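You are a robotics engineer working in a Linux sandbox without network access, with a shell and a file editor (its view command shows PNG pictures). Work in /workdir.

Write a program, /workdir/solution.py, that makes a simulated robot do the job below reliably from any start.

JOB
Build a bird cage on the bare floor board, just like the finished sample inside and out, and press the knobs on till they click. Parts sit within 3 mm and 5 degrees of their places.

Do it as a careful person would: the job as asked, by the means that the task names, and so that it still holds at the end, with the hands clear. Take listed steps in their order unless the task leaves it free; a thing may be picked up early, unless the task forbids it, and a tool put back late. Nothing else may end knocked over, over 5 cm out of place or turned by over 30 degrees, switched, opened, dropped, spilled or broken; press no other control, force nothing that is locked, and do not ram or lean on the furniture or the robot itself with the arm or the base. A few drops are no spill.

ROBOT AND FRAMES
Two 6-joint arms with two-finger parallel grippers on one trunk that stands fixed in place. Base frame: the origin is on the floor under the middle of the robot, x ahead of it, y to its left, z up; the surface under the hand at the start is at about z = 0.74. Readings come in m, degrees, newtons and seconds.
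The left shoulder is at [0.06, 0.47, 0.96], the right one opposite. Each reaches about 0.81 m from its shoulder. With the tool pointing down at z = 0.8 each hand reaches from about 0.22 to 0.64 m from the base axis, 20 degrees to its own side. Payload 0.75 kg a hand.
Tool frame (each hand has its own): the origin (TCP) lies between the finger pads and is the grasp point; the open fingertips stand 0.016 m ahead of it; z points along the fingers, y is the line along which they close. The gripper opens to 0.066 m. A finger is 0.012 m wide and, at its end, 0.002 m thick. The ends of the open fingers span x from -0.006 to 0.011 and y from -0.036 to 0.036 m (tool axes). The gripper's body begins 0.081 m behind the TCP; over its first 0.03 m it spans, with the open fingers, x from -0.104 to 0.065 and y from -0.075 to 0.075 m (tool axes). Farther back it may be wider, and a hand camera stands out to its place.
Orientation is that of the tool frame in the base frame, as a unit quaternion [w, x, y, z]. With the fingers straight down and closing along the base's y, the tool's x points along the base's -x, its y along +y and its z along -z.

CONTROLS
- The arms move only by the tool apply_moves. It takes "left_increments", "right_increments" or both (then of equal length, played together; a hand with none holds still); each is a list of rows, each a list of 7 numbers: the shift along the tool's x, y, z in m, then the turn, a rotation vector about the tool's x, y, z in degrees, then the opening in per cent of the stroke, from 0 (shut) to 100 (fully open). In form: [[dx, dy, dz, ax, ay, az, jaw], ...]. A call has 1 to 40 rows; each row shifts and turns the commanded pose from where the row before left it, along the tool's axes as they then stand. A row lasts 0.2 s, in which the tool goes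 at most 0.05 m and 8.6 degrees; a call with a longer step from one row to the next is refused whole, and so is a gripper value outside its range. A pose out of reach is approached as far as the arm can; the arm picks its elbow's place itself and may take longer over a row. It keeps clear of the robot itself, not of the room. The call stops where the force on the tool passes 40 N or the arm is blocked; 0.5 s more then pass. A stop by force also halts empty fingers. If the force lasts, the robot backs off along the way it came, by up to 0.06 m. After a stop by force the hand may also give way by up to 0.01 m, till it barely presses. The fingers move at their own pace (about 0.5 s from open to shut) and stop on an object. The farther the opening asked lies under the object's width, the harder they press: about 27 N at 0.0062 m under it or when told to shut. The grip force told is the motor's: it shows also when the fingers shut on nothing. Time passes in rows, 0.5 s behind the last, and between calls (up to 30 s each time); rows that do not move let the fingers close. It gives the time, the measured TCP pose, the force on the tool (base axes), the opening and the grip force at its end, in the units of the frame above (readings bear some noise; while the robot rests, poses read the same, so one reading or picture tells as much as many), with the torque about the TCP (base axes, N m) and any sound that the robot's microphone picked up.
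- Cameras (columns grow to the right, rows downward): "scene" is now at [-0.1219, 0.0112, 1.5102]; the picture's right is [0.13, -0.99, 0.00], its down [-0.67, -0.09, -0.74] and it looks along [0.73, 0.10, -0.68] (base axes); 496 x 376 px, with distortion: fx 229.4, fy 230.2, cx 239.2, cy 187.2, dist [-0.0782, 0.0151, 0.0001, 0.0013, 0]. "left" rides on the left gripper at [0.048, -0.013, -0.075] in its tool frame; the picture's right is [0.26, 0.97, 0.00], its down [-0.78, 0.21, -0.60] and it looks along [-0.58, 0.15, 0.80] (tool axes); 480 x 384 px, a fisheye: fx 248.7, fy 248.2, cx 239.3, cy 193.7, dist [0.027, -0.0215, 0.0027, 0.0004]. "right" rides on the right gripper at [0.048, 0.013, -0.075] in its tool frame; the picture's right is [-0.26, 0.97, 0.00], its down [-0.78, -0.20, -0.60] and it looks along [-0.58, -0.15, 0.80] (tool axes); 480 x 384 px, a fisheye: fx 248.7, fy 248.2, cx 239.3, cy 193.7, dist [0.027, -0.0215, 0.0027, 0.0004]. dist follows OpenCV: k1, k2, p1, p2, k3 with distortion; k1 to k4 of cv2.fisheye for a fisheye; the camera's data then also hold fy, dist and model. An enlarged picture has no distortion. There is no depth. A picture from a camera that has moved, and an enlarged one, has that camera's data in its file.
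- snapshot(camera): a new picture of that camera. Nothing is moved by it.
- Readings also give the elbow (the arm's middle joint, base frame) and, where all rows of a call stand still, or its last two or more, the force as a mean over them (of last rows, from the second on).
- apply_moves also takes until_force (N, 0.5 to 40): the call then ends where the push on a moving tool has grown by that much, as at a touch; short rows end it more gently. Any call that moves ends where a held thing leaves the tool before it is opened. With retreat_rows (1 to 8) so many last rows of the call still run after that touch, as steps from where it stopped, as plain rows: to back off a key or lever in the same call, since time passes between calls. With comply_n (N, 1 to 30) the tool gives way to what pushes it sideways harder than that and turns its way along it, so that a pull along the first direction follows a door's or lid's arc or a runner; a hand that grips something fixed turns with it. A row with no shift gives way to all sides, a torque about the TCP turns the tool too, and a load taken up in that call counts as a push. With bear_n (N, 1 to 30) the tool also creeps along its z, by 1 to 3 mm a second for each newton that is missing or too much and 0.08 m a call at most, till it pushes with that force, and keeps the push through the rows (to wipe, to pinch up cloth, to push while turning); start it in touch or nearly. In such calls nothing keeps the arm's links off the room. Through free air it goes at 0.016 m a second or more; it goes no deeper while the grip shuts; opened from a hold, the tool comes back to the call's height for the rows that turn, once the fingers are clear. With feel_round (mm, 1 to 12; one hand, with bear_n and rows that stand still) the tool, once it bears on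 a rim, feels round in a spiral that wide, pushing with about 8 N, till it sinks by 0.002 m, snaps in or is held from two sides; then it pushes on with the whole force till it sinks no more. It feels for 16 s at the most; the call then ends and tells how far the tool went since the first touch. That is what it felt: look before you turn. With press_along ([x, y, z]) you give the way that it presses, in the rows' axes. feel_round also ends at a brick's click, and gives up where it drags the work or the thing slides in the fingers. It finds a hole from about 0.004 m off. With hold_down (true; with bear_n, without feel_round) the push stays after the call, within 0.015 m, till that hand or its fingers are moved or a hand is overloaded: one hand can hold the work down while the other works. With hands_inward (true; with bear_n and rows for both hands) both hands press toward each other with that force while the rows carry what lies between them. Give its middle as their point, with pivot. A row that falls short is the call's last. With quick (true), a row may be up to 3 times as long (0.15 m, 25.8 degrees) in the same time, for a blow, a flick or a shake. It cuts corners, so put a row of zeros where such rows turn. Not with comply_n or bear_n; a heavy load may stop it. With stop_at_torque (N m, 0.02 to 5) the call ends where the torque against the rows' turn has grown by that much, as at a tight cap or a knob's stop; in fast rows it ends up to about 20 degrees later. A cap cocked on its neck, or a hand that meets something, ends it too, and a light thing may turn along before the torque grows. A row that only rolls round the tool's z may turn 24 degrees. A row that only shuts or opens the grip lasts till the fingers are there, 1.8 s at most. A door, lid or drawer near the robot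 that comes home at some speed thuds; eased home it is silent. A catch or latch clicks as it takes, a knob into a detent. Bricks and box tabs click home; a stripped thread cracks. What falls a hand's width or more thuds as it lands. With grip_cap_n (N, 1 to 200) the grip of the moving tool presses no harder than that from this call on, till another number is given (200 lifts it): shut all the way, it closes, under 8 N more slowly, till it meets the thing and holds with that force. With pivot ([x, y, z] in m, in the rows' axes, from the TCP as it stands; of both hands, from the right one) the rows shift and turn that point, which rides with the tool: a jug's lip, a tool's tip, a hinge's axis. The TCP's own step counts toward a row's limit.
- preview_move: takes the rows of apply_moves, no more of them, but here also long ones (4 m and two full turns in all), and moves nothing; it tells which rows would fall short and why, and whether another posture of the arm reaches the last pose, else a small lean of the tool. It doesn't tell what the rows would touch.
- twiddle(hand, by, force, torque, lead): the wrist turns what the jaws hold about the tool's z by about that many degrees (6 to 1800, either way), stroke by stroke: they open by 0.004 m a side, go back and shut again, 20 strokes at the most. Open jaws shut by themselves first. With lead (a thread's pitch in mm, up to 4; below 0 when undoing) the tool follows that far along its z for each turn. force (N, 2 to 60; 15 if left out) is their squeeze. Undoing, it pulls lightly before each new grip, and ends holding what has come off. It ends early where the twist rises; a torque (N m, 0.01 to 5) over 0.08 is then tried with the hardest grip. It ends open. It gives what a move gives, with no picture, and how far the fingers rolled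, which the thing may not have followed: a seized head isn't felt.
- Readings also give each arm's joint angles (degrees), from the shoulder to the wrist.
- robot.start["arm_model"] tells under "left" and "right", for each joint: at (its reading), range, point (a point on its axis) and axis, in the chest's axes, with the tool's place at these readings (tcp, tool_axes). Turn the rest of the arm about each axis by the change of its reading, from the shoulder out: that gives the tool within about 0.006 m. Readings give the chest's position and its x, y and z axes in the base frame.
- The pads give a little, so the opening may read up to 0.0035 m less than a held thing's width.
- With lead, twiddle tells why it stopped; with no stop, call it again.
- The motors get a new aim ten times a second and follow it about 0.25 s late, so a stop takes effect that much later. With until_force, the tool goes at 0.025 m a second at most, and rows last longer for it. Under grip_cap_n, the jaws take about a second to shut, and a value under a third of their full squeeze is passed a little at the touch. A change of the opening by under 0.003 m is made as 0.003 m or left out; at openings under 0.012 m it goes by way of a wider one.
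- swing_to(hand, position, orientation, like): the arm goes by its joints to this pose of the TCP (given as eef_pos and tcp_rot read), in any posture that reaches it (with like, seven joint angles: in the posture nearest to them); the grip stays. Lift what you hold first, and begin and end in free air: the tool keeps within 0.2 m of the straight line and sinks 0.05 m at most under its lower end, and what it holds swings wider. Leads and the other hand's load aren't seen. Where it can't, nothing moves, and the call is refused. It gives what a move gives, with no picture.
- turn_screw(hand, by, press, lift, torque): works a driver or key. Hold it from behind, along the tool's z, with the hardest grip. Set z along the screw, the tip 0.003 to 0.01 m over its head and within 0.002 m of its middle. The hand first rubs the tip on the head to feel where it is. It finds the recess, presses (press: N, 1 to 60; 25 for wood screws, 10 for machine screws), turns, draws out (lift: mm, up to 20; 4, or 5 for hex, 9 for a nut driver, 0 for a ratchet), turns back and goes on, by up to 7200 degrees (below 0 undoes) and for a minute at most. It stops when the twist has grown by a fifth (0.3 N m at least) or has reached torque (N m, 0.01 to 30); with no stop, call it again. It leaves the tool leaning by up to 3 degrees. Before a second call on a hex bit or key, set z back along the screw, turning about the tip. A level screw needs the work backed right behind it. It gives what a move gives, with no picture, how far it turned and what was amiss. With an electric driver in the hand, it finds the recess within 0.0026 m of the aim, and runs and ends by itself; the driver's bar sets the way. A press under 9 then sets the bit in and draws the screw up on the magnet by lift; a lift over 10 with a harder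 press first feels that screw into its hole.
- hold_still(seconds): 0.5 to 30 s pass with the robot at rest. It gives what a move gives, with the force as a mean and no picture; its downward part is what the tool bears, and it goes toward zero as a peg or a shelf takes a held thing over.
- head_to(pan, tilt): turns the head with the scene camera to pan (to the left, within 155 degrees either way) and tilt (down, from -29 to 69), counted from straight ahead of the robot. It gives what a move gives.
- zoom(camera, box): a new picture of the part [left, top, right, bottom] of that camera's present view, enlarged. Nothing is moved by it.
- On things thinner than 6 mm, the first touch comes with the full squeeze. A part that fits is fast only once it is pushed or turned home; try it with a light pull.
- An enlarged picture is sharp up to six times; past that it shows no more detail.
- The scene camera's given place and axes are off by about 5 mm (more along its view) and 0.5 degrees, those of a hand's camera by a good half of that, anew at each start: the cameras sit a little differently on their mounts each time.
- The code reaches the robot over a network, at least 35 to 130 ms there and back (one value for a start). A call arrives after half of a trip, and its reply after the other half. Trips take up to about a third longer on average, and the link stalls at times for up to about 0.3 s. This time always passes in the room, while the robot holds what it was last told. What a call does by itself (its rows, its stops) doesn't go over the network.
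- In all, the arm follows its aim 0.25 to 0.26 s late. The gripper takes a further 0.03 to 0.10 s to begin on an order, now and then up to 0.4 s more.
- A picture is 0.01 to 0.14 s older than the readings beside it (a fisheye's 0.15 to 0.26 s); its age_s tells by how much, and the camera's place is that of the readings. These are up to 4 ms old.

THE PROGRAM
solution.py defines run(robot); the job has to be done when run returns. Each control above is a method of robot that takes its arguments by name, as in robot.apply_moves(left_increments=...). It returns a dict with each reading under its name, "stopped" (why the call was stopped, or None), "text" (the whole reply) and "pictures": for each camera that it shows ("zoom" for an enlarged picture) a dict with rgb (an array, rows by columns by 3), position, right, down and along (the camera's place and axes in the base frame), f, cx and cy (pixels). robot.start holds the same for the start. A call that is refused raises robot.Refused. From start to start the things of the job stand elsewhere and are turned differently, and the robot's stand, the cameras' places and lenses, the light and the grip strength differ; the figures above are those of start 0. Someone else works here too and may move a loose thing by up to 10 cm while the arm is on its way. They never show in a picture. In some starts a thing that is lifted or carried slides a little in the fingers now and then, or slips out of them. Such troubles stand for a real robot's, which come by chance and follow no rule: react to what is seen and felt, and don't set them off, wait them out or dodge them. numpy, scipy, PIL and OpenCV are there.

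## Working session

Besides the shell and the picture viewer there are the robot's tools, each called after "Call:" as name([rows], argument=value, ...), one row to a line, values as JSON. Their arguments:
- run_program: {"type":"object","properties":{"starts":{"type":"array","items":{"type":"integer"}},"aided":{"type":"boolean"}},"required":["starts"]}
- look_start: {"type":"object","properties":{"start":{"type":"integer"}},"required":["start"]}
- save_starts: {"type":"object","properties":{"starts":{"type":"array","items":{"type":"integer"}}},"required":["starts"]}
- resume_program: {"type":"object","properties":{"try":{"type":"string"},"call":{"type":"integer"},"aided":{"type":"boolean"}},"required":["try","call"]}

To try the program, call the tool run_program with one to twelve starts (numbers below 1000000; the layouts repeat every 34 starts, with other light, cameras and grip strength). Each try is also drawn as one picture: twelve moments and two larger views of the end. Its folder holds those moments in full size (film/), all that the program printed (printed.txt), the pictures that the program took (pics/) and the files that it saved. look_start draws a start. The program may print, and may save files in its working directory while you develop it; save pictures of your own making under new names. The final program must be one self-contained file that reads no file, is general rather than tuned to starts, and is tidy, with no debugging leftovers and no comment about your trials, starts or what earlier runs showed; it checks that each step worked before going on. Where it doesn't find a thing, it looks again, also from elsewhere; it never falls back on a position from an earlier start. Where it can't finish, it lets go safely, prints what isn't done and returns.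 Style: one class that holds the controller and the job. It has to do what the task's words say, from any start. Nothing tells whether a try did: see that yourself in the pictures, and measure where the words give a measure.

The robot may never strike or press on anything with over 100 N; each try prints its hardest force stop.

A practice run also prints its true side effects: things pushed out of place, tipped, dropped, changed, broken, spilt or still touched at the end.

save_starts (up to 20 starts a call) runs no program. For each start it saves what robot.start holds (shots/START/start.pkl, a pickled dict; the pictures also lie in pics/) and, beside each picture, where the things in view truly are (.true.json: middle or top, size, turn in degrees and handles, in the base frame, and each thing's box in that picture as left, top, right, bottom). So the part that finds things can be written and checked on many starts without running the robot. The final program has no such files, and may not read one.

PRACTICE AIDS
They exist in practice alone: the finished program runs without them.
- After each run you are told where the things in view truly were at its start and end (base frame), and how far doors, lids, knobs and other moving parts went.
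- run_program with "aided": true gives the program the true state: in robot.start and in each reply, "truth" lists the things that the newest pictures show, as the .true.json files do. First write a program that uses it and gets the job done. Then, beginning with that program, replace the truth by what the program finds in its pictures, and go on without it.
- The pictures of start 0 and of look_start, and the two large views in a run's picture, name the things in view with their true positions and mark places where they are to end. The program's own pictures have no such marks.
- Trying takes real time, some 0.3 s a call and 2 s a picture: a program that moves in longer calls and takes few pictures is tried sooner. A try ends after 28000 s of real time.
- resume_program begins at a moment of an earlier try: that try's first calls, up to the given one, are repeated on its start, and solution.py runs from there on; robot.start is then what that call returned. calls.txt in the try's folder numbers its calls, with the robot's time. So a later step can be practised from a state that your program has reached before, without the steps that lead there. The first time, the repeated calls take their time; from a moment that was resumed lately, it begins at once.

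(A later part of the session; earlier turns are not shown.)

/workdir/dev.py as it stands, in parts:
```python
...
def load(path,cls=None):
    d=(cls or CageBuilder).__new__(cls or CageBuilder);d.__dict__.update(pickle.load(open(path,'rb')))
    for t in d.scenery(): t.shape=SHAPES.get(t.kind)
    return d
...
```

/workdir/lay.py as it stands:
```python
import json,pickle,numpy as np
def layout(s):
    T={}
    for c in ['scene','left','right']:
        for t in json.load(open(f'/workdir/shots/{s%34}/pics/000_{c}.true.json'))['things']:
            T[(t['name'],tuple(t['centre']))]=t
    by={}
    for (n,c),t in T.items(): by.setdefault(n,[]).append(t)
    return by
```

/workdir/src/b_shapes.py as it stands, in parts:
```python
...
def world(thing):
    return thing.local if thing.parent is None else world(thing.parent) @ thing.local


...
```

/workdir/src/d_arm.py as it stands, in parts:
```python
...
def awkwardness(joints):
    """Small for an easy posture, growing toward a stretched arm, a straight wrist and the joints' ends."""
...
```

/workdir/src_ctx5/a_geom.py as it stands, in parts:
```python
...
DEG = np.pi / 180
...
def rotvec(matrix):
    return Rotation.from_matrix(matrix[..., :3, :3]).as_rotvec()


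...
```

```bash
cd /workdir && cat src/h_job.py
```

```text
    # ------------------------------------------------------------ taking and putting down

    def confirm(self, thing):
        """Look at a thing that should be about where it is believed to be, and at what it stands with."""
        lead = thing.parent or thing
        group = [thing] + [other for other in self.group_of(lead) if other is not thing and other in self.things]
        loosen(self.belief, lead, (1.5, 1.5, 0), (0, 0, 5 if lead.kind == "knob" else 0.5))
        views = self.views_of(samples(thing), [thing], 0.03)
        if lead.kind == "knob":
            good = self.best_of([thing], knob_turns(world(thing), 45), views, (4, 4, 0), (0, 0, 15), 0.55)
        else:
            good = self.match(views, group).good
        if not good:
            if thing is lead:
                self.forget(thing)
            raise RuntimeError(f"the {thing.name} isn't where it was")

    def approach(self, plan):
        """Bring the open fingers to just before their grip."""
        self.park(self.other(plan.arm))
        plan.arm.opening = plan.how.opening
        self.set_jaws(plan.arm, plan.how.opening, plan.how.squeeze)
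        self.travel(plan.arm, plan.take)

    def reach(self, plan):
        """Bring the fingers round a thing, after a last look at it."""
        arm, part = plan.arm, plan.part
        self.approach(plan)
        self.confirm(part)
        moved = difference(world(part) @ plan.grip, plan.start @ plan.grip)
        if length(moved[:3]) > 0.012 or length(moved[3:]) > 20 * DEG:
            raise RuntimeError(f"the {part.name} has moved")
        grip = world(part) @ plan.grip
        self.slide(arm, grip @ shift(z=-0.6 * BACK_OFF), grip)
        if not self.settle(arm, grip, [PINCH], 0.0012) and length(difference(world(arm.tool), grip)[:3]) > 0.004:
            raise RuntimeError(f"the fingers don't get round the {part.name}")

    def settle(self, arm, tool, points, tolerance, tries=3):
        """Correct the arm until points of the tool's frame are where they would be with the tool at this pose."""
        for attempt in range(tries + 1):
            if np.abs((apply(world(arm.tool), points) - apply(tool, points)) * (1, 1, 0.5)).max() < tolerance:
                return True
            if attempt < tries:
                self.slide(arm, tool, pace=0.1)
        return False

    def take(self, plan):
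        """Grip a part and lift it, unless it is held already."""
        arm, part, how = plan.arm, plan.part, plan.how
        if arm.held is part:
            return
        self.reach(plan)
        self.set_jaws(arm, 0)
        if not -0.008 < arm.width - how.width < 0.007 or arm.width < 0.001:
            raise RuntimeError(f"the fingers missed the {part.name}")
        lift = self.lift_of(part, how)
        attach(part, arm.tool)
        arm.held, arm.grip_width = part, arm.width
        for place in self.places:
            place.part = None if place.part is part else place.part
        if how is HANDLING[part.kind]:
            # The pads square the part up and centre it between them.
            off = difference(pose(-PINCH) @ part.local @ plan.grip @ pose(PINCH), np.eye(4)) * (1, 0, 1, 0, 1, 0)
            part.local = pose(PINCH + off[:3], rot(off[3:])) @ pose(-PINCH) @ inv(plan.grip)
        self.slacken(arm, 3, afresh=True)
        self.slide(arm, shift(z=lift) @ world(arm.tool), pace=0.25, touching=True)

    def slacken(self, arm, scale, afresh=False):
        """Allow for the held part to have slid and turned between the pads."""
        T = world(arm.tool)
        loosen(self.belief, arm.held, scale * np.array((0.5, 0.15, 0.5)), scale * np.array((0.25, 0.8, 0.25)), T, afresh,
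               apply(T, PINCH))

    def sight(self, arm, patches, slack):
        """See the held part anew together with the cage, round each patch of points."""
        part, cage = arm.held, self.group_of(self.board)
        views = [view for points in patches for view in self.views_of(points, [part, *cage])]
        memory, best, score = remember(self.belief), None, 0
        for scale in (slack, 5, 12):
            self.slacken(arm, scale)
            result = self.match(views, [part, *cage])
            if result.good and result.match[part.name] > score + 0.04:
                best, score = remember(self.belief), result.match[part.name]
            recall(self.belief, memory)
            if score > 1.5 * fair_match(part):
                break
        if not best:
            raise RuntimeError(f"the {part.name} isn't seen in the fingers")
        recall(self.belief, best)

    @staticmethod
    def tool_for(arm, T):
        """The tool's pose that brings the held part to this one."""
        return T @ inv(arm.held.local)

    def let_go(self, arm, width):
        """Open the fingers a little and back off along them."""
        if arm.held:
            attach(arm.held, None)
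            arm.held = None
        arm.opening = width
        self.set_jaws(arm, width)
        self.slide(arm, world(arm.tool) @ shift(z=-BACK_OFF), touching=True)

    def lay_aside(self, plan):
        arm, part = plan.arm, plan.part
        self.take(plan)
        self.travel(arm, plan.hover)
        goal = plan.goal @ plan.grip
        self.slide(arm, shift(z=0.008) @ goal, shift(z=0.0005) @ goal, pace=0.25, touching=True)
        self.let_go(arm, plan.how.opening)
        T = world(part)
        yaw = heading(T[:, 2] if part.kind == "knob" else T[:, 0])
        put(part, flat(*centre(part)[:2], 0, yaw) @ RESTS[part.kind])
        loosen(self.belief, part, (3, 3, 0), (0, 0, 4), afresh=True)
        self.confirm(part)

    # ------------------------------------------------------------ dragging

    def pull(self, plan):
        """Drag the board or a rack along the plan's path."""
        arm, thing = plan.arm, plan.part
        self.reach(plan)
        self.set_jaws(arm, plan.how.width + 0.008 if plan.how.opening < plan.how.width else 0)
        grip = inv(world(thing)) @ world(arm.tool)
        end = plan.path[-1] @ grip
        self.slide(arm, *(plan.path @ grip), pace=0.4, touching=True)
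        beyond = nudged(end, difference(end, world(arm.tool)) * (1, 1, 0, 0, 0, 1))  # the soft arm trails under the load
        if self.line(arm, beyond) is not None:
            self.slide(arm, beyond, pace=0.3, touching=True)
        self.slide(arm, world(arm.tool), touching=True)
        T, pivot = world(arm.tool) @ inv(grip), world(arm.tool)[:3, 3]
        put(thing, flat(*T[:2, 3], 0, heading(T[:, 0])) @ RESTS[thing.kind])
        self.let_go(arm, plan.how.opening)
        slips = pose(pivot) @ about(2, np.arange(-40, 41, 10)) @ pose(-pivot) @ world(thing)
        if not self.best_of(self.group_of(thing), slips, self.views_of(samples(thing), [thing], 0.04), (5, 5, 0), (0, 0, 4)):
            self.forget(thing)

    def drag(self, thing, goal):
        """Lay a thing that is in the way aside, or else pull the board or a rack toward a goal."""
        sweep = self.sweep(thing, goal)
        plan = cheapest(self.plan_aside(part, swept(thing, sweep.path)) for part in sweep.in_way)
        if np.isfinite(plan.cost):
            return self.lay_aside(plan)
        plan = self.plan_pull(thing, sweep.path)
        if not np.isfinite(plan.cost):
            raise RuntimeError(f"the {thing.name} can't be dragged within reach")
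        return self.pull(plan)

    # ------------------------------------------------------------ fitting the parts

    def watch(self, arm, points, depth):
        """Bring the other hand's camera to where it sees the points from the side, clear of the arm's way."""
        way = [swept(part, [shift(z=-depth - HOVER) @ world(part) @ shift(z=z) for z in (0, -BACK_OFF)])
               for part in arm.body[-3:]]

        def aslant(ways, _):
            return 2 * np.abs(ways[:, 0]) + 4 * np.abs(ways[:, 2] + 0.55)

        self.go_to_see(self.other(arm), points, preference=aslant, but=[arm.held, self.board],
                       keep_off=[np.concatenate(boxes) for boxes in zip(*way)])

    def beside_pegs(self, arm, plan):
        """Joint angles that hold a wall a little to one side of its place over the posts, clear of their pegs."""
        tools = [pose(0.022 * side * plan.goal[:3, 1]) @ self.links_at(arm, plan.hover)[6] for side in (1, -1)]
        joints = self.joints_for(arm, np.array(tools))[:, int(plan.hover[4] < 0)]
        return joints[np.nan_to_num(awkwardness(joints), nan=np.inf).argmin()]

    def home_of(self, part, seated):
        """A part's pose when it is seated so on the board; the roof and the knobs go where their pegs stand."""
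        T = world(self.board) @ seated
        if part.kind in ("roof", "knob"):
            pegs = np.array([apply(world(post), UP * PEG_TOP * MM)[:2] for post in self.placed("post")])
            T[:2, 3] = pegs.mean(0) if part.kind == "roof" else pegs[length(pegs - T[:2, 3]).argmin()]
        return T

    def fit_part(self, plan):
        """Take a part and put it in its place on the board."""
        arm, part, how = plan.arm, plan.part, plan.how
        seated = inv(world(self.board)) @ plan.goal
        self.take(plan)
        self.travel(arm, self.beside_pegs(arm, plan) if "wall" in part.kind else plan.hover)
        mouth = apply(shift(z=how.depth) @ world(self.board) @ seated, feet_of(part))
        self.watch(arm, mouth, how.depth - how.drop)
        loosen(self.belief, self.board, (0.7, 0.7, 0), (0, 0, 0.3))
        self.sight(arm, [np.vstack([mouth, samples(part)])], 1)
        if "wall" in part.kind:
            self.thread_wall(arm, seated)
        else:
            self.plug(arm, seated, how.depth, mouth)
        self.slide(arm, self.tool_for(arm, shift(z=how.drop) @ self.home_of(part, seated)), pace=0.2, touching=True)
        self.let_go(arm, how.width + 0.01)
        self.seat(part, self.board, self.home_of(part, seated))
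        plan.place.part = part
        self.confirm(part)

    def plug(self, arm, seated, depth, mouth):
        """Start the held part in its socket or on its pegs: try a short way, and look whether it has gone in."""
        part, feet = arm.held, feet_of(arm.held)

        def tool_at(height, aside=(0, 0)):
            return self.tool_for(arm, shift(*np.multiply(aside, MM), depth + height * MM) @ self.home_of(part, seated))

        def look(slack):
            self.sight(arm, [np.vstack([mouth, samples(part)])] + [mouth] * (part.kind in ("post", "perch")), slack)
            return apply(world(part), feet)[:, 2].max() - mouth[0, 2]

        for miss in ((0, 0), (0, 0), (1, 1), (-1, -1), (1, -1), (-1, 1), (0, 0)):
            self.slide(arm, tool_at(4, miss), pace=0.2)
            look(0.3)
            self.settle(arm, tool_at(3, miss), apply(part.local, feet), 0.0008)
            self.slide(arm, tool_at(-7, miss), pace=0.12, touching=True)
            loosen(self.belief, self.board, (0.3, 0.3, 0), (0, 0, 0.1))
            height = look(2)
            off = inv(world(self.board) @ seated) @ world(part)
            print("   plug off", round(height / MM, 1), off[:3, 3] / MM, rotvec(off) / DEG, "tool", difference(world(arm.tool), tool_at(-7))[:3] / MM)
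            if height < -0.0035:
                return
            self.slide(arm, shift(z=0.012) @ world(arm.tool), pace=0.2, touching=True)
        raise RuntimeError(f"the {part.name} doesn't go in")

    def thread_wall(self, arm, seated):
        """Bring the held wall into the grooves of its two posts, one corner after the other, and stand it level."""
        wall = arm.held
        half = wall.shape.halves[0, 0]
        feet = np.array([(-half, 0, 0), (half, 0, 0)])
        posts = [min(self.placed("post"), key=lambda post: length(post.local[:3, 3] - foot)) for foot in apply(seated, feet)]
        sides = [np.rint(post.local[:3, :3].T @ inward) for post, inward in zip(posts, (seated[:3, 0], -seated[:3, 0]))]

        def grooves():
            """The ends of the grooves' floors at the posts' tops, in the frame of the wall's place."""
            return np.array([apply(inv(seated) @ post.local, (GROOVE_FLOOR * side + UP * POST_HEIGHT) * MM)
                             for post, side in zip(posts, sides)])

        def tool_at(heights, along=0.0, across=(0, 0)):
            """In mm: the corners' heights over the posts, the shift along the wall, and each corner's shift across."""
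            ends = mouths + MM * np.c_[(0, 0), across, heights]
            way = unit(ends[1] - ends[0])
            side = unit(np.cross(UP, way))
            axes = np.array([way, side, np.cross(way, side)]).T
            return self.tool_for(arm, world(self.board) @ seated @ pose(ends.mean(0) + along * MM * way, axes))

        def look(slack, sway):
            """How far each corner stands clear of its groove's floor, aside from its middle, and above it (mm)."""
            for post in posts:
                loosen(self.belief, post, (0.1, 0.1, 0), (sway, sway, 0.3), world(post))
            self.sight(arm, [end + CUBE * 0.008 for end in apply(world(self.board) @ seated, grooves())], slack)
            offs = (apply(inv(world(self.board) @ seated) @ world(wall), feet) - grooves()) * [(1, 1, 1), (-1, 1, 1)] / MM
            print("   corners", offs.ravel(), "posts", (grooves() - mouths)[:, :2].ravel() / MM)
            return offs

        mouths, entered = grooves(), 0
        self.slide(arm, tool_at((HOVER / MM, HOVER / MM)), pace=0.15)
        for miss in (0, 0, 0, 0, 0.6, -0.6, 0, 1.2, -1.2, 0.6, -0.6, 0, 0):
            heights, along, across = (((3, 11), 1.3, (miss, 0)), ((-5, 3), -0.9, (0, miss)))[entered]
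            self.slide(arm, tool_at(heights, along, across), pace=0.1, touching=bool(entered))
            look(0.3, 0.3)
            mouths[entered:] = grooves()[entered:]
            self.settle(arm, tool_at(heights, along, across), apply(wall.local, feet[[entered]]), 0.0006, 4)
            self.slide(arm, tool_at(np.subtract(heights, 8), along, across), pace=0.08, touching=True)
            entered = int(np.sum(np.cumprod(look(1.5, 0.6)[:, 2] < -2)))
            if entered == 2:
                self.slide(arm, tool_at((-18, -18)), pace=0.1, touching=True)
                offs = look(1.5, 0.6)
                # A corner that has missed its groove runs down the post's face and pushes the posts apart.
                if offs[:, 0].sum() < 3.2 and np.abs(offs[:, 1]).max() < 2.2 and offs[:, 2].max() < -10:
                    return
                self.slide(arm, tool_at((6, 6)), pace=0.15, touching=True)
                entered = 0
        raise RuntimeError(f"the {wall.name} doesn't go into its grooves")

    def placed(self, kind):
        return [place.part for place in self.places if place.kind == kind and place.part]

    def press(self, place):
        """Push on a knob with the fingertips, harder each time, until it is heard to click."""
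        knob, how, clicks = place.part, HANDLING["pressed knob"], self.clicks
        place.tries += 1
        plan = self.plan(knob, how, self.offers(knob, how), world(knob)[None], how.lift)
        if not np.isfinite(plan.cost):
            raise RuntimeError(f"no hand gets at the {knob.name} to press it")
        arm = plan.arm
        self.approach(plan)
        self.confirm(knob)
        top = world(knob) @ plan.grip
        self.slide(arm, shift(z=0.004) @ top)
        self.settle(arm, shift(z=0.003) @ top, [PINCH], 0.0008)
        self.slide(arm, shift(z=-0.001) @ top, pace=0.08, touching=True)
        for force in (22, 29, 36):
            if self.clicks > clicks or self.slide(arm, shift(z=-0.003) @ top, pace=0.02, force=-force * UP, touching=True):
                break
            print("   press", force, difference(world(arm.tool), top)[:3] / MM, self.last[arm.name + "_force"])
        place.fast = self.clicks > clicks
        self.slide(arm, shift(z=0.006) @ top, pace=0.05, touching=True)
        self.let_go(arm, how.opening)

    def lean_of(self, place):
        """The upright pose of the post in this place, and how far its peg is seen to stand off from there."""
        post = place.part
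        upright = min(self.goals(place, world(self.board)), key=lambda T: length(difference(T, world(post))[3:]))
        around = apply(upright, (CUBE * (20, 20, 50) + UP * (POST_HEIGHT - 20)) * MM)
        views = self.views_of(around, self.group_of(self.board))
        if not self.best_of([post], [upright], views, 0.3, (0.6, 0.6, 2), 0.74):
            leans = [upright @ about(2, way) @ shift(x=0.01) @ about(1, angle) @ shift(x=-0.01) @ about(2, -way)
                     for angle in (0, 3, 6, 9, 13) for way in np.linspace(0, 360, 2 * angle + 1, endpoint=False)]
            if not self.best_of([post], leans, views, 0.5, (1.2, 1.2, 2)):
                self.seat(post, self.board, upright)
        return upright, apply(inv(upright) @ world(post), UP * PEG_TOP * MM)[:2]

    def leaning_post(self):
        """A plan to take a post that has jammed askew by its peg and stand it up; None if all stand upright."""
        for arm in self.arms:
            self.park(arm)
        self.confirm(self.board)
        leans = [(place, *self.lean_of(place)) for place in self.places if place.kind == "post"]
        print("   leans", np.array([lean[2] for lean in leans]).ravel() / MM)
        for place, upright, off in sorted(leans, key=lambda lean: (lean[0].tries, -length(lean[2]))):
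            if length(off) > 0.0025 and place.tries < 4:
                how = handling("post", 8, 20, 0, [(0, 0, PEG_TOP - 8)], heading(off) + np.array((-120, -90, -60, 60, 90, 120)),
                               range(0, 76, 15), leaning(20, 80), lift=5)
                plan = self.plan(place.part, how, self.offers(place.part, how), upright[None], how.lift)
                if np.isfinite(plan.cost):
                    place.tries += 1
                    loosen(self.belief, place.part, 0.3, (0.7, 0.7, 1), upright)
                    return plan
        return None

    def straighten(self, plan):
        arm, post = plan.arm, plan.part
        self.reach(plan)
        self.set_jaws(arm, 0)
        self.slide(arm, plan.goal @ inv(world(post)) @ world(arm.tool), pace=0.12, touching=True)
        self.seat(post, self.board, plan.goal)
        self.let_go(arm, plan.how.opening)

    # ------------------------------------------------------------ the job

    def next_step(self):
        """Do the next thing that is to be done."""
        held = [arm.held for arm in self.arms if arm.held]
        if self.board not in self.things:
            raise RuntimeError("the board isn't found")
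        for arm in self.arms:
            if len(arm.visited) < 4:
                return self.calibrate(arm)
        if self.site is None:
            self.search()
            self.site = self.building_site()
            for rack in self.racks:
                rack.home = world(rack).copy()
        if not any(place.part for place in self.places) and not held:
            off = difference(self.site, world(self.board))
            if length(off[:3]) > 0.012 or length(off[3:]) > 5 * DEG:
                return self.drag(self.board, self.site)
            plan = cheapest(self.plan_aside(knob) for knob in self.hemmed_in())
            if np.isfinite(plan.cost):
                return self.lay_aside(plan)
        for rack in self.racks:
            if len(self.group_of(rack)) == 1 and self.displacement(world(rack), rack.home) > 1.2 and not held:
                return self.drag(rack, rack.home)
        for place in self.places:
            if place.part and not place.fast and place.tries < 3 and not held:
                return self.press(place)
        places = next(filter(None, ([place for place in self.places if place.kind in stage and not place.part]
                                    for stage in STAGES)))
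        if "wall" in places[0].kind or places[0].kind == "roof":
            plan = self.leaning_post()
            if plan:
                return self.straighten(plan)
        parts = held or [part for part in self.parts if part in self.things and part.parent is not self.board
                         and any(place.kind == part.kind for place in places)]
        if not parts:
            self.gather()
            self.search()
            raise RuntimeError(f"no {places[0].kind} is at hand")
        plan = self.first_of(parts, places)
        if plan.cost > 3 and plan.part.kind in RESTS:
            aside = self.plan_aside(plan.part)
            if aside.cost < plan.cost + 1:
                with self.supposing([(plan.part, aside.goal)]):
                    later = cheapest(self.plans_for(plan.part, places)).cost
                if later + 2 < plan.cost:
                    return self.lay_aside(aside)
        if plan.cost > 6 and not held:
            # A part that one arm has placed may be moved on by the other one.
            relay = cheapest(self.plans_for(place.part, [plan.place])[0] for place in self.places
                             if place.part and place.kind == plan.place.kind and place.kind != "knob"
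                             and self.plans_for(plan.part, [place])[0].cost + 3 < plan.cost)
            if relay.cost + 3 < plan.cost:
                return self.fit_part(relay)
        if plan.cost > 9 and plan.part.parent in self.racks and "wall" in plan.part.kind:
            return self.drag(plan.part.parent, self.rack_site(plan.part))
        if not np.isfinite(plan.cost):
            raise RuntimeError(f"the {plan.part.name} can't be brought to its place")
        return self.fit_part(plan)

    def withdraw(self, arm):
        """Lift what a hand holds out of where it sticks, or else open the fingers and back them off."""
        if arm.held:
            rises = np.array([shift(z=z) for z in np.arange(0, 0.2, 0.01)])
            clear = self.room(arm.held, rises @ world(arm.held), self.obstacles(arm, other_arm=False)) > 0.001
            self.slide(arm, shift(z=0.01) @ rises[clear.argmax()] @ world(arm.tool), pace=0.2, touching=True)
        elif self.gaps(arm, arm.joints[None], self.obstacles(arm))[0] < 0.008 or arm.jaw == 0:
            self.let_go(arm, arm.opening)

    def recover(self):
        """Get the hands clear after a step has failed."""
        for arm in self.arms:
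            try:
                self.withdraw(arm)
                if not arm.held:
                    self.park(arm)
            except RuntimeError as trouble:
                print(trouble)

    def build(self, afresh=True):
        if afresh:
            self.look_round()
        for _ in range(70):
            if all(place.part and (place.fast or place.tries >= 3) for place in self.places):
                break
            try:
                self.review()
                self.next_step()
            except RuntimeError as trouble:
                print(trouble)
                self.recover()
        for arm in self.arms:
            self.park(arm)
```

```bash
cd /workdir && cat src/z_dev.py src/run_dev.py mk.sh show.sh dev.py t_sim.py
```

```text
import pickle, time, io, base64, zlib, sys
np.set_printoptions(precision=2, suppress=True, linewidth=200)
_fit = fit
LOG = []
VERBOSE = [True]
def short(n): return n.replace(' of the ', '/').replace(' rack', 'R').replace('sample', 'S')
def overlay(view, things, targets, scale=1.5):
    im = cv2.resize(view.lens['rgb'], None, fx=scale, fy=scale, interpolation=cv2.INTER_CUBIC)
    m = edge_marks(view, things, targets, most=1500)
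    if m:
        find_edges(m, 4); ok = ((m.score > .1) & (np.abs(m.place) < 1.3)).any(1)
        for p, o in zip(m.uv, ok):
            c = (p + .5) * scale - .5
            cv2.circle(im, (int(c[0] * 16), int(c[1] * 16)), 12, (0, 255, 255) if o else (255, 0, 255), -1, cv2.LINE_AA, 4)
    return im
class Dev(CageBuilder):
    n = 0; calls = 0
    def call(self, control, **a):
        r = super().call(control, **a); self.calls += 1; self.last = {k: v for k, v in r.items() if k != 'pictures'}; self.now = r.get('time_s', 0) or getattr(self, 'now', 0)
        for l in r['text'].splitlines():
            if control not in ('zoom', 'snapshot') and not l.startswith(('left_', 'right_', 'time_s', 'chest', 'head pan', 'left joints', 'right joints', 'stops so far', 'stopped in')): print('  TEXT', self.calls, l[:200])
        if r.get('stopped'): print('  STOP', self.calls, control, r['stopped'])
        return r
    def note(self, tag, views, targets, text):
        self.n += 1
        print(f'  [{self.n}@{self.calls}] {tag}', '+'.join(v.camera.name for v in views), text)
        ims = [overlay(v, self.scenery(), targets) for v in views]; H = max(i.shape[0] for i in ims)
        cv2.imwrite(f'v{self.n:03d}.jpg', np.hstack([np.pad(i, ((0, H - i.shape[0]), (0, 0), (0, 0))) for i in ims])[..., ::-1], [1, 88])
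    def match(self, views, targets, *a, **k):
        before = world(targets[0]).copy(); t = time.process_time()
        r = super().match(views, targets, *a, **k)
        d = difference(world(targets[0]), before)
        self.note('match', views, targets, ('ok ' if r.good else 'BAD ') + ' '.join(f'{short(x.name)}:{r.match[x.name]:.2f}/{r.count[x.name]}' for x in targets[:3]) + f' all {r.overall:.2f} strain {r.strain:.1f} moved {d[:3]/MM} {d[3:]/DEG} {time.process_time()-t:.1f}s')
        return r
    def best_of(self, group, poses, views, *a, **k):
        t = time.process_time(); r = super().best_of(group, poses, views, *a, **k)
        self.note('best_of', views, group, f'{short(group[0].name)} n={len(poses)} worth {r:.2f} at {centre(group[0])/MM} {heading(world(group[0])[:,0]):.0f} {time.process_time()-t:.1f}s')
        return r
    def drive(self, arm, path, force=(0, 0, 0), touching=False):
        j0, aim0 = arm.joints.copy(), arm.aim.copy()
        r = super().drive(arm, path, force, touching)
        LOG.append(dict(arm=arm.name, j0=j0, aim0=aim0, path=path, force=np.array(force), touching=touching, j1=arm.joints.copy(), aim1=arm.aim.copy(), held=arm.held and arm.held.kind, stopped=r, call=self.calls, lag=(arm.drift.copy(), arm.friction.copy()), f=self.last[arm.name + '_force']))
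        return r
    def report(self):
        for a in self.arms: print(a.name, 'offsets', self.offsets(a), 'mount', difference(a.camera.local, a.bracket)[:3] / MM, a.friction)
    def dump(self, name):
        r, self.robot = self.robot, None
        for c in [self.head] + [a.camera for a in self.arms]: c.lens = dict(c.lens, rgb=np.zeros_like(c.lens['rgb']))
        pickle.dump(self.__dict__, open(name, 'wb')); self.robot = r
    fails = 0
    def review(self):
        self.dump(f'ck{self.calls:03d}.pkl'); self.steps -= 1
        if self.steps < 0: raise KeyboardInterrupt
        super().review()
    def recover(self, *a, **k):
        self.fails += 1; self.dump(f'fail{self.calls:03d}.pkl')
        if self.fails > MAXFAIL: raise KeyboardInterrupt
        super().recover(*a, **k)
    def say(self, what, plan):
        g = world(plan.part) @ plan.grip
        print(f'== @{self.calls} t={self.now:.0f} {what} {short(plan.part.name)} {plan.arm.name} cost {plan.cost:.1f} tilt {np.arccos(-g[2,2])/DEG:.0f}', f'width {plan.how.width/MM:.0f} to {plan.path[-1][:2,3]/MM} {heading(plan.path[-1][:,0]):.0f}' if what == 'pull' else f'to {plan.goal[:3,3]/MM}')
    def fit_part(self, plan): self.say('fit', plan); super().fit_part(plan)
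    def lay_aside(self, plan): self.say('aside', plan); super().lay_aside(plan)
    def straighten(self, plan): print(f'== @{self.calls} straighten {short(plan.part.name)} {plan.arm.name} {plan.cost:.1f}'); super().straighten(plan)
    def press(self, place): print(f'== @{self.calls} press {place.part.name}'); super().press(place)
    def pull(self, plan): self.say('pull', plan); super().pull(plan)
    def set_jaws(self, arm, width, *a, **k):
        r = super().set_jaws(arm, width, *a, **k)
        if width == 0 or abs(arm.width - width) > .003: print(f'   jaws @{self.calls} {width/MM:.0f} -> {arm.width/MM:.1f}')
        return r
MAXFAIL = 14
def run(robot):
    if CK:
        d = Dev.__new__(Dev); d.__dict__.update(pickle.loads(zlib.decompress(base64.b64decode(CK)))); d.robot = robot
        for t in d.kit + d.places + d.scenery(): t.shape = SHAPES.get(t.kind)
        d.__dict__.setdefault('stale', False)
        for a in d.arms: a.__dict__.setdefault('drift', np.zeros(6)); a.__dict__.setdefault('friction', np.ones(6))
        d.read(robot.start)
    else: d = Dev(robot)
    d.steps = STEPS
    try: d.build(not CK)
    except KeyboardInterrupt: pass
    except Exception:
        import traceback; traceback.print_exc(file=sys.stdout)
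    print('END', sum(p.part is not None for p in d.places), 'clicked', d.clicks, 'fails', d.fails, 'cpu', round(time.process_time()))
    pickle.dump(LOG, open('drives.pkl', 'wb'))
    d.dump('end.pkl'); print(' \n' * 900)
#!/bin/bash
# mk.sh [checkpoint] [steps] : dev build
cd /workdir; cat src/[a-h]_*.py src/z_dev.py > solution.py
python3 - "$@" <<'P' >> solution.py
import sys,base64,zlib
a=sys.argv[1:]+['','']
print('CK=%r'%(base64.b64encode(zlib.compress(open(a[0],'rb').read())).decode() if a[0] not in('','-') else None))
print('STEPS=%s'%(a[1] or 999))
P
cat src/run_dev.py >> solution.py; python3 -m py_compile solution.py
#!/bin/bash
# show.sh run : short log
grep -v "^  \[" /workdir/runs/$1/printed.txt | grep -v '^ *$' | cut -c1-${2:-170}
import pickle,sys,time,glob,json
exec(''.join(open(f).read() for f in sorted(glob.glob('/workdir/src/[a-h]_*.py'))+['/workdir/src/z_dev.py']))
from lay import layout
from mont import mont
_src=open('/workdir/dev_old.py').read()
exec(_src[_src.index('def cam_T'):_src.index('def draw(')]);exec(_src[_src.index('def pics('):])
class Refused(Exception): pass
def offline(s,cls=None):
    return (cls or CageBuilder)(SimpleNamespace(start=pickle.load(open(f'/workdir/shots/{s}/start.pkl','rb')),Refused=Refused))
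def load(path,cls=None):
    d=(cls or CageBuilder).__new__(cls or CageBuilder);d.__dict__.update(pickle.load(open(path,'rb')))
    for t in d.scenery(): t.shape=SHAPES.get(t.kind)
    return d
def draw_boxes(im,view,things,scale,col=(255,255,0)):
    for T,h in zip(*boxes_of(things)):
        C=np.array(list(itertools.product(*zip(-h,h))))
        for i in range(8):
            for j in(1,2,4):
                if not i&j:
                    X=apply(T,np.linspace(C[i],C[i|j],8));k=in_picture(view,X,-200)
                    if k.all(): cv2.polylines(im,[(((pixels(view,X)+.5)*scale-.5)*16).astype(np.int32)],False,col,1,cv2.LINE_AA,4)
    return im
def saved(run,k):
    "k-th picture from the end of a run, as lens"
    f=sorted(glob.glob(f'/workdir/runs/{run}/pics/*.png'))[k] if isinstance(k,int) else glob.glob(f'/workdir/runs/{run}/pics/{k}*.png')[0]
    l=json.load(open(f[:-3]+'json'));l['rgb']=cv2.imread(f)[...,::-1].copy();return l
"kinematic stand-in for the robot: tests planning on all layouts"
from dev import *
import multiprocessing as mp, traceback, contextlib
EDGE={s:0.25 for s in range(34)}
class Sim(CageBuilder):
    rows=0
    def start(self,s):
        T=truth_things(s)
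        for lead in [t for t in self.kit if t.parent is None]:
            n=lead.name
            if n=='sample': put(lead,flat(.82,world(T['board'])[1,3]+.03,.76,-102))
            else: put(lead,world(T[f'knob{int(n[-1])-1}' if n.startswith('knob') else n]))
        self.things+=self.kit
        st=self.robot.start['pictures']['scene'];self.head=self.new_camera('scene',st)
        self.edge=np.poly1d([0,json.load(open('edges.json'))[str(s)]])
        for a in self.arms: self.set(a,self.parking(a));a.adrift=False;a.visited=[0]*4
    def set(self,a,j):
        a.joints=np.array(j,float)
        for seat,link,axis,angle in zip(a.seats,LINKS,JOINT_AXES,a.joints): seat.local=link@about(axis,angle)
    def drive(self,a,path,force=None,touching=False):
        self.clicks+=bool(np.any(force));self.rows+=len(path)+3;self.set(a,path[-1]);return False
    def swing(self,a,j): self.set(a,j)
    def set_jaws(self,a,width,squeeze=None):
        self.rows+=6;a.jaw=100*width/STROKE;a.width=width if width>0 else self.expect
        for f,side in zip(a.fingers,(1,-1)): f.local=shift(0,side*a.width/2)
    def reach(self,plan): self.expect=plan.how.width;super().reach(plan)
    def review(self): pass
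    def search(self): pass
    def gather(self): pass
    def views_of(self,*a,**k): return []
    def best_of(self,*a,**k): return 1
    def leaning_post(self):
        for a in self.arms: self.park(a)
    def confirm(self,*a,**k): pass
    def sight(self,*a,**k): pass
    last={'left_force':0,'right_force':0}
    def inspect(self,*a,**k): pass
    def take(self,plan):
        self.log.append(f'{short(plan.part.name).split("/")[0].replace(" wall","").replace(" ","")}{plan.arm.name[0].upper()}{plan.cost:.1f}');super().take(plan)
    def lay_aside(self,plan): self.log.append('>');super().lay_aside(plan)
    def pull(self,plan): self.log.append(f'PULL-{plan.part.kind.split()[0]}{plan.arm.name[0].upper()}{plan.cost:.1f}');super().pull(plan)
    def go_to_see(self,*a,**k):
        r=super().go_to_see(*a,**k)
        if not r: self.log.append('noview')
        return r
    def recover(self,*a,**k):
        self.fails+=1
        if self.fails>3: raise KeyboardInterrupt
        super().recover(*a,**k)
def study(s):
    d=offline(s,Sim);d.start(s);d.log=[];d.fails=0;t=time.time();out=io.StringIO()
    try:
        with contextlib.redirect_stdout(out): d.build(False)
    except KeyboardInterrupt: pass
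    except Exception: d.log.append(traceback.format_exc())
    B=world(d.board);d.robot=None;pickle.dump(d.__dict__,open(f'v/sim{s}.pkl','wb'))
    tr=[l for l in out.getvalue().splitlines() if not l.startswith(' ')]
    return f'{s:2d} {sum(p.part is not None for p in d.places)} ({B[0,3]:.2f},{B[1,3]:.2f},{heading(B[:,0]):.0f}) {time.time()-t:.0f}s sim {d.rows/5:.0f}s '+' '.join(d.log)+' | '+'; '.join(dict.fromkeys(tr))
if __name__=='__main__':
    S=[int(a) for a in sys.argv[1:]] or range(34)
    with mp.Pool(2) as p:
        for l in p.imap(study,S): print(l,flush=True)
```

```bash
cd /workdir && ./show.sh 022_start48 | tail -40; ./show.sh 022_start56 | tail -40
```

```text
   corners [ 0.54 -0.71 -9.83  2.15 -0.44 -2.35] posts [-1.1  -0.47 -0.14 -0.02]
   corners [  1.75   0.18 -15.81   0.12  -0.55 -15.92] posts [-0.34  0.12  0.03  0.45]
   leans [ 0.11  0.11  0.16  0.14 -0.31 -0.11  0.52 -0.15]
== @567 t=796 fit roof right cost 0.1 tilt 15 to [362.92  -0.82 918.  ]
   jaws @573 0 -> 21.1
   plug off -8.1 [-0.13  0.58 15.64] [ 0.12  0.06 -0.14] tool [-0.51  0.12 -1.37]
== @597 t=837 fit knob 2 left cost 2.6 tilt 20 to [325.36 120.98 918.  ]
   jaws @604 0 -> 19.5
   plug off -7.8 [-1.57 -0.02  8.  ] [0.35 0.53 0.22] tool [ 0.56  1.2  -0.92]
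== @629 press knob 2
  TEXT 637 heard: snap
   press 22 [ 1.18 -1.62 -0.51] [-5.5, 6.8, 16.5]
== @643 t=919 fit knob 1 left cost 2.7 tilt 10 to [456.37  86.07 918.  ]
   jaws @649 0 -> 19.8
   plug off -8.8 [-0.56  0.39  7.13] [ 0.15 -0.39 -0.07] tool [-0.03  0.53 -1.94]
== @673 press knob 1
  TEXT 683 heard: snap
   press 22 [ 0.73 -1.3  -1.02] [4.2, -3.8, 17.9]
== @689 t=1000 fit knob 3 left cost 3.2 tilt 20 to [269.65 -88.03 918.  ]
   jaws @695 0 -> 19.5
   plug off -7.0 [-0.21 -0.1   8.93] [-0.1   0.19  0.02] tool [ 0.1   0.09 -0.04]
== @719 press knob 3
  TEXT 729 heard: snap
   press 22 [1.17 1.12 0.2 ] [1.2, 0.4, 20.3]
the knob 4 can't be brought to its place
the knob 4 can't be brought to its place
the knob 4 can't be brought to its place
the knob 4 can't be brought to its place
the knob 4 can't be brought to its place
the knob 4 can't be brought to its place
the knob 4 can't be brought to its place
the knob 4 can't be brought to its place
the knob 4 can't be brought to its place
the knob 4 can't be brought to its place
the knob 4 can't be brought to its place
the knob 4 can't be brought to its place
the knob 4 can't be brought to its place
the knob 4 can't be brought to its place
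the knob 4 can't be brought to its place
END 14 clicked 3 fails 15 cpu 117
   plug off -4.1 [-4.09 -1.48  7.03] [ 1.    1.63 -0.19] tool [ 1.97 -3.33  1.94]
== @149 t=247 fit post 2/postR right cost 0.5 tilt 30 to [334.7  136.29 760.  ]
   jaws @157 0 -> 19.0
   plug off -7.7 [ 0.02 -0.17  5.28] [-0.22 -0.3   0.35] tool [-0.22 -0.55 -0.75]
== @190 t=296 fit post 4/postR right cost 0.2 tilt 15 to [334.51 -79.81 760.  ]
   jaws @197 0 -> 19.0
   plug off -6.6 [ 0.16 -0.16  6.4 ] [ 0.12  0.04 -0.37] tool [-0.42 -0.24  0.4 ]
== @227 t=339 fit perch 1/postR right cost 0.1 tilt 0 to [402.3  -17.17 760.  ]
   jaws @234 0 -> 11.0
   plug off -6.6 [-0.72  0.65  6.31] [0.34 0.25 0.18] tool [0.28 0.45 0.33]
== @264 t=376 fit post 3/postR right cost 0.2 tilt 15 to [470.57 -80.01 760.  ]
   jaws @271 0 -> 19.4
   plug off -6.5 [-0.46 -0.4   6.44] [ 0.   -0.1  -0.16] tool [-0.7  -0.4   0.44]
== @301 t=416 fit post 5/postR right cost 2.3 tilt 60 to [470.47 135.95 760.  ]
   jaws @308 0 -> 19.0
the right arm can't move straight there
the post 5 of the post rack can't be brought to its place
the post 5 of the post rack can't be brought to its place
the post 5 of the post rack can't be brought to its place
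the post 5 of the post rack can't be brought to its place
the post 5 of the post rack can't be brought to its place
the right arm can't move straight there
the post 5 of the post rack can't be brought to its place
the right arm can't move straight there
the post 5 of the post rack can't be brought to its place
the right arm can't move straight there
the post 5 of the post rack can't be brought to its place
the right arm can't move straight there
the post 5 of the post rack can't be brought to its place
the right arm can't move straight there
the post 5 of the post rack can't be brought to its place
the right arm can't move straight there
the post 5 of the post rack can't be brought to its place
the right arm can't move straight there
the post 5 of the post rack can't be brought to its place
the right arm can't move straight there
the post 5 of the post rack can't be brought to its place
the right arm can't move straight there
the post 5 of the post rack can't be brought to its place
END 5 clicked 0 fails 15 cpu 49
```

```bash
cd /workdir && ls runs/022_start56/*.pkl | tr '\n' ' '; grep -v '^ *$' runs/022_start56/printed.txt | sed -n '/fit post 5/,$p' | cut -c1-220 | head -30; cat > t_a.py <<'E'
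from dev import *
import glob
f=sorted(glob.glob('runs/022_start56/fail*.pkl'))[0]; print(f)
d=load(f)
a=d.arms[1]
print(a.joints, world(a.held)[:3,3], rotvec(world(a.held))/DEG, awkwardness(a.joints))
print(a.held.local)
E
python3 t_a.py
```

```text
runs/022_start56/ck004.pkl runs/022_start56/ck027.pkl runs/022_start56/ck040.pkl runs/022_start56/ck057.pkl runs/022_start56/ck075.pkl runs/022_start56/ck093.pkl runs/022_start56/ck107.pkl runs/022_start56/ck146.pkl runs/022_start56/ck187.pkl runs/022_start56/ck224.pkl runs/022_start56/ck261.pkl runs/022_start56/ck298.pkl runs/022_start56/ck317.pkl runs/022_start56/ck321.pkl runs/022_start56/ck325.pkl runs/022_start56/ck329.pkl runs/022_start56/ck333.pkl runs/022_start56/ck336.pkl runs/022_start56/ck339.pkl runs/022_start56/ck342.pkl runs/022_start56/ck345.pkl runs/022_start56/ck348.pkl runs/022_start56/ck351.pkl runs/022_start56/ck354.pkl runs/022_start56/ck357.pkl runs/022_start56/ck360.pkl runs/022_start56/drives.pkl runs/022_start56/end.pkl runs/022_start56/fail315.pkl runs/022_start56/fail320.pkl runs/022_start56/fail324.pkl runs/022_start56/fail328.pkl runs/022_start56/fail332.pkl runs/022_start56/fail336.pkl runs/022_start56/fail339.pkl runs/022_start56/fail342.pkl runs/022_start56/fail345.pkl runs/022_start56/fail348.pkl runs/022_start56/fail351.pkl runs/022_start56/fail354.pkl runs/022_start56/fail357.pkl runs/022_start56/fail360.pkl runs/022_start56/fail363.pkl == @301 t=416 fit post 5/postR right cost 2.3 tilt 60 to [470.47 135.95 760.  ]
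  [73@306] match scene+right ok post 5/postR:0.93/382 postR:0.85/236 all 0.90 strain 1.7 moved [ 0.05 -0.03 -0.03] [ 0.    0.02 -0.16] 0.1s
   jaws @308 0 -> 19.0
  [74@315] match scene+left+right BAD post 5/postR:0.19/601 board:0.86/350 perch 1/postR:0.89/273 all 0.59 strain 1.7 moved [0. 0. 0.] [0. 0. 0.] 0.2s
  [75@315] match scene+left+right BAD post 5/postR:0.23/613 board:0.86/347 perch 1/postR:0.89/273 all 0.60 strain 2.2 moved [0. 0. 0.] [0. 0. 0.] 0.2s
  [76@315] match scene+left+right ok post 5/postR:0.46/608 board:0.88/381 perch 1/postR:0.89/273 all 0.68 strain 2.6 moved [-0.4  44.9  -3.96] [19.7   0.35 -0.22] 0.2s
the right arm can't move straight there
the post 5 of the post rack can't be brought to its place
the post 5 of the post rack can't be brought to its place
the post 5 of the post rack can't be brought to its place
the post 5 of the post rack can't be brought to its place
the post 5 of the post rack can't be brought to its place
the right arm can't move straight there
the post 5 of the post rack can't be brought to its place
the right arm can't move straight there
the post 5 of the post rack can't be brought to its place
the right arm can't move straight there
the post 5 of the post rack can't be brought to its place
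the right arm can't move straight there
the post 5 of the post rack can't be brought to its place
the right arm can't move straight there
the post 5 of the post rack can't be brought to its place
the right arm can't move straight there
the post 5 of the post rack can't be brought to its place
the right arm can't move straight there
the post 5 of the post rack can't be brought to its place
the right arm can't move straight there
the post 5 of the post rack can't be brought to its place
the right arm can't move straight there
the post 5 of the post rack can't be brought to its place
runs/022_start56/fail315.pkl
[ 47.87  60.46  36.25  52.31  44.15 -69.17] [0.47 0.18 0.78] [ 15.87 -15.12  88.78] 1.8814343280383707
[[-0.76 -0.01 -0.65  0.1 ]
 [-0.    1.   -0.01  0.  ]
 [ 0.65 -0.   -0.76  0.11]
 [ 0.    0.    0.    1.  ]]
```

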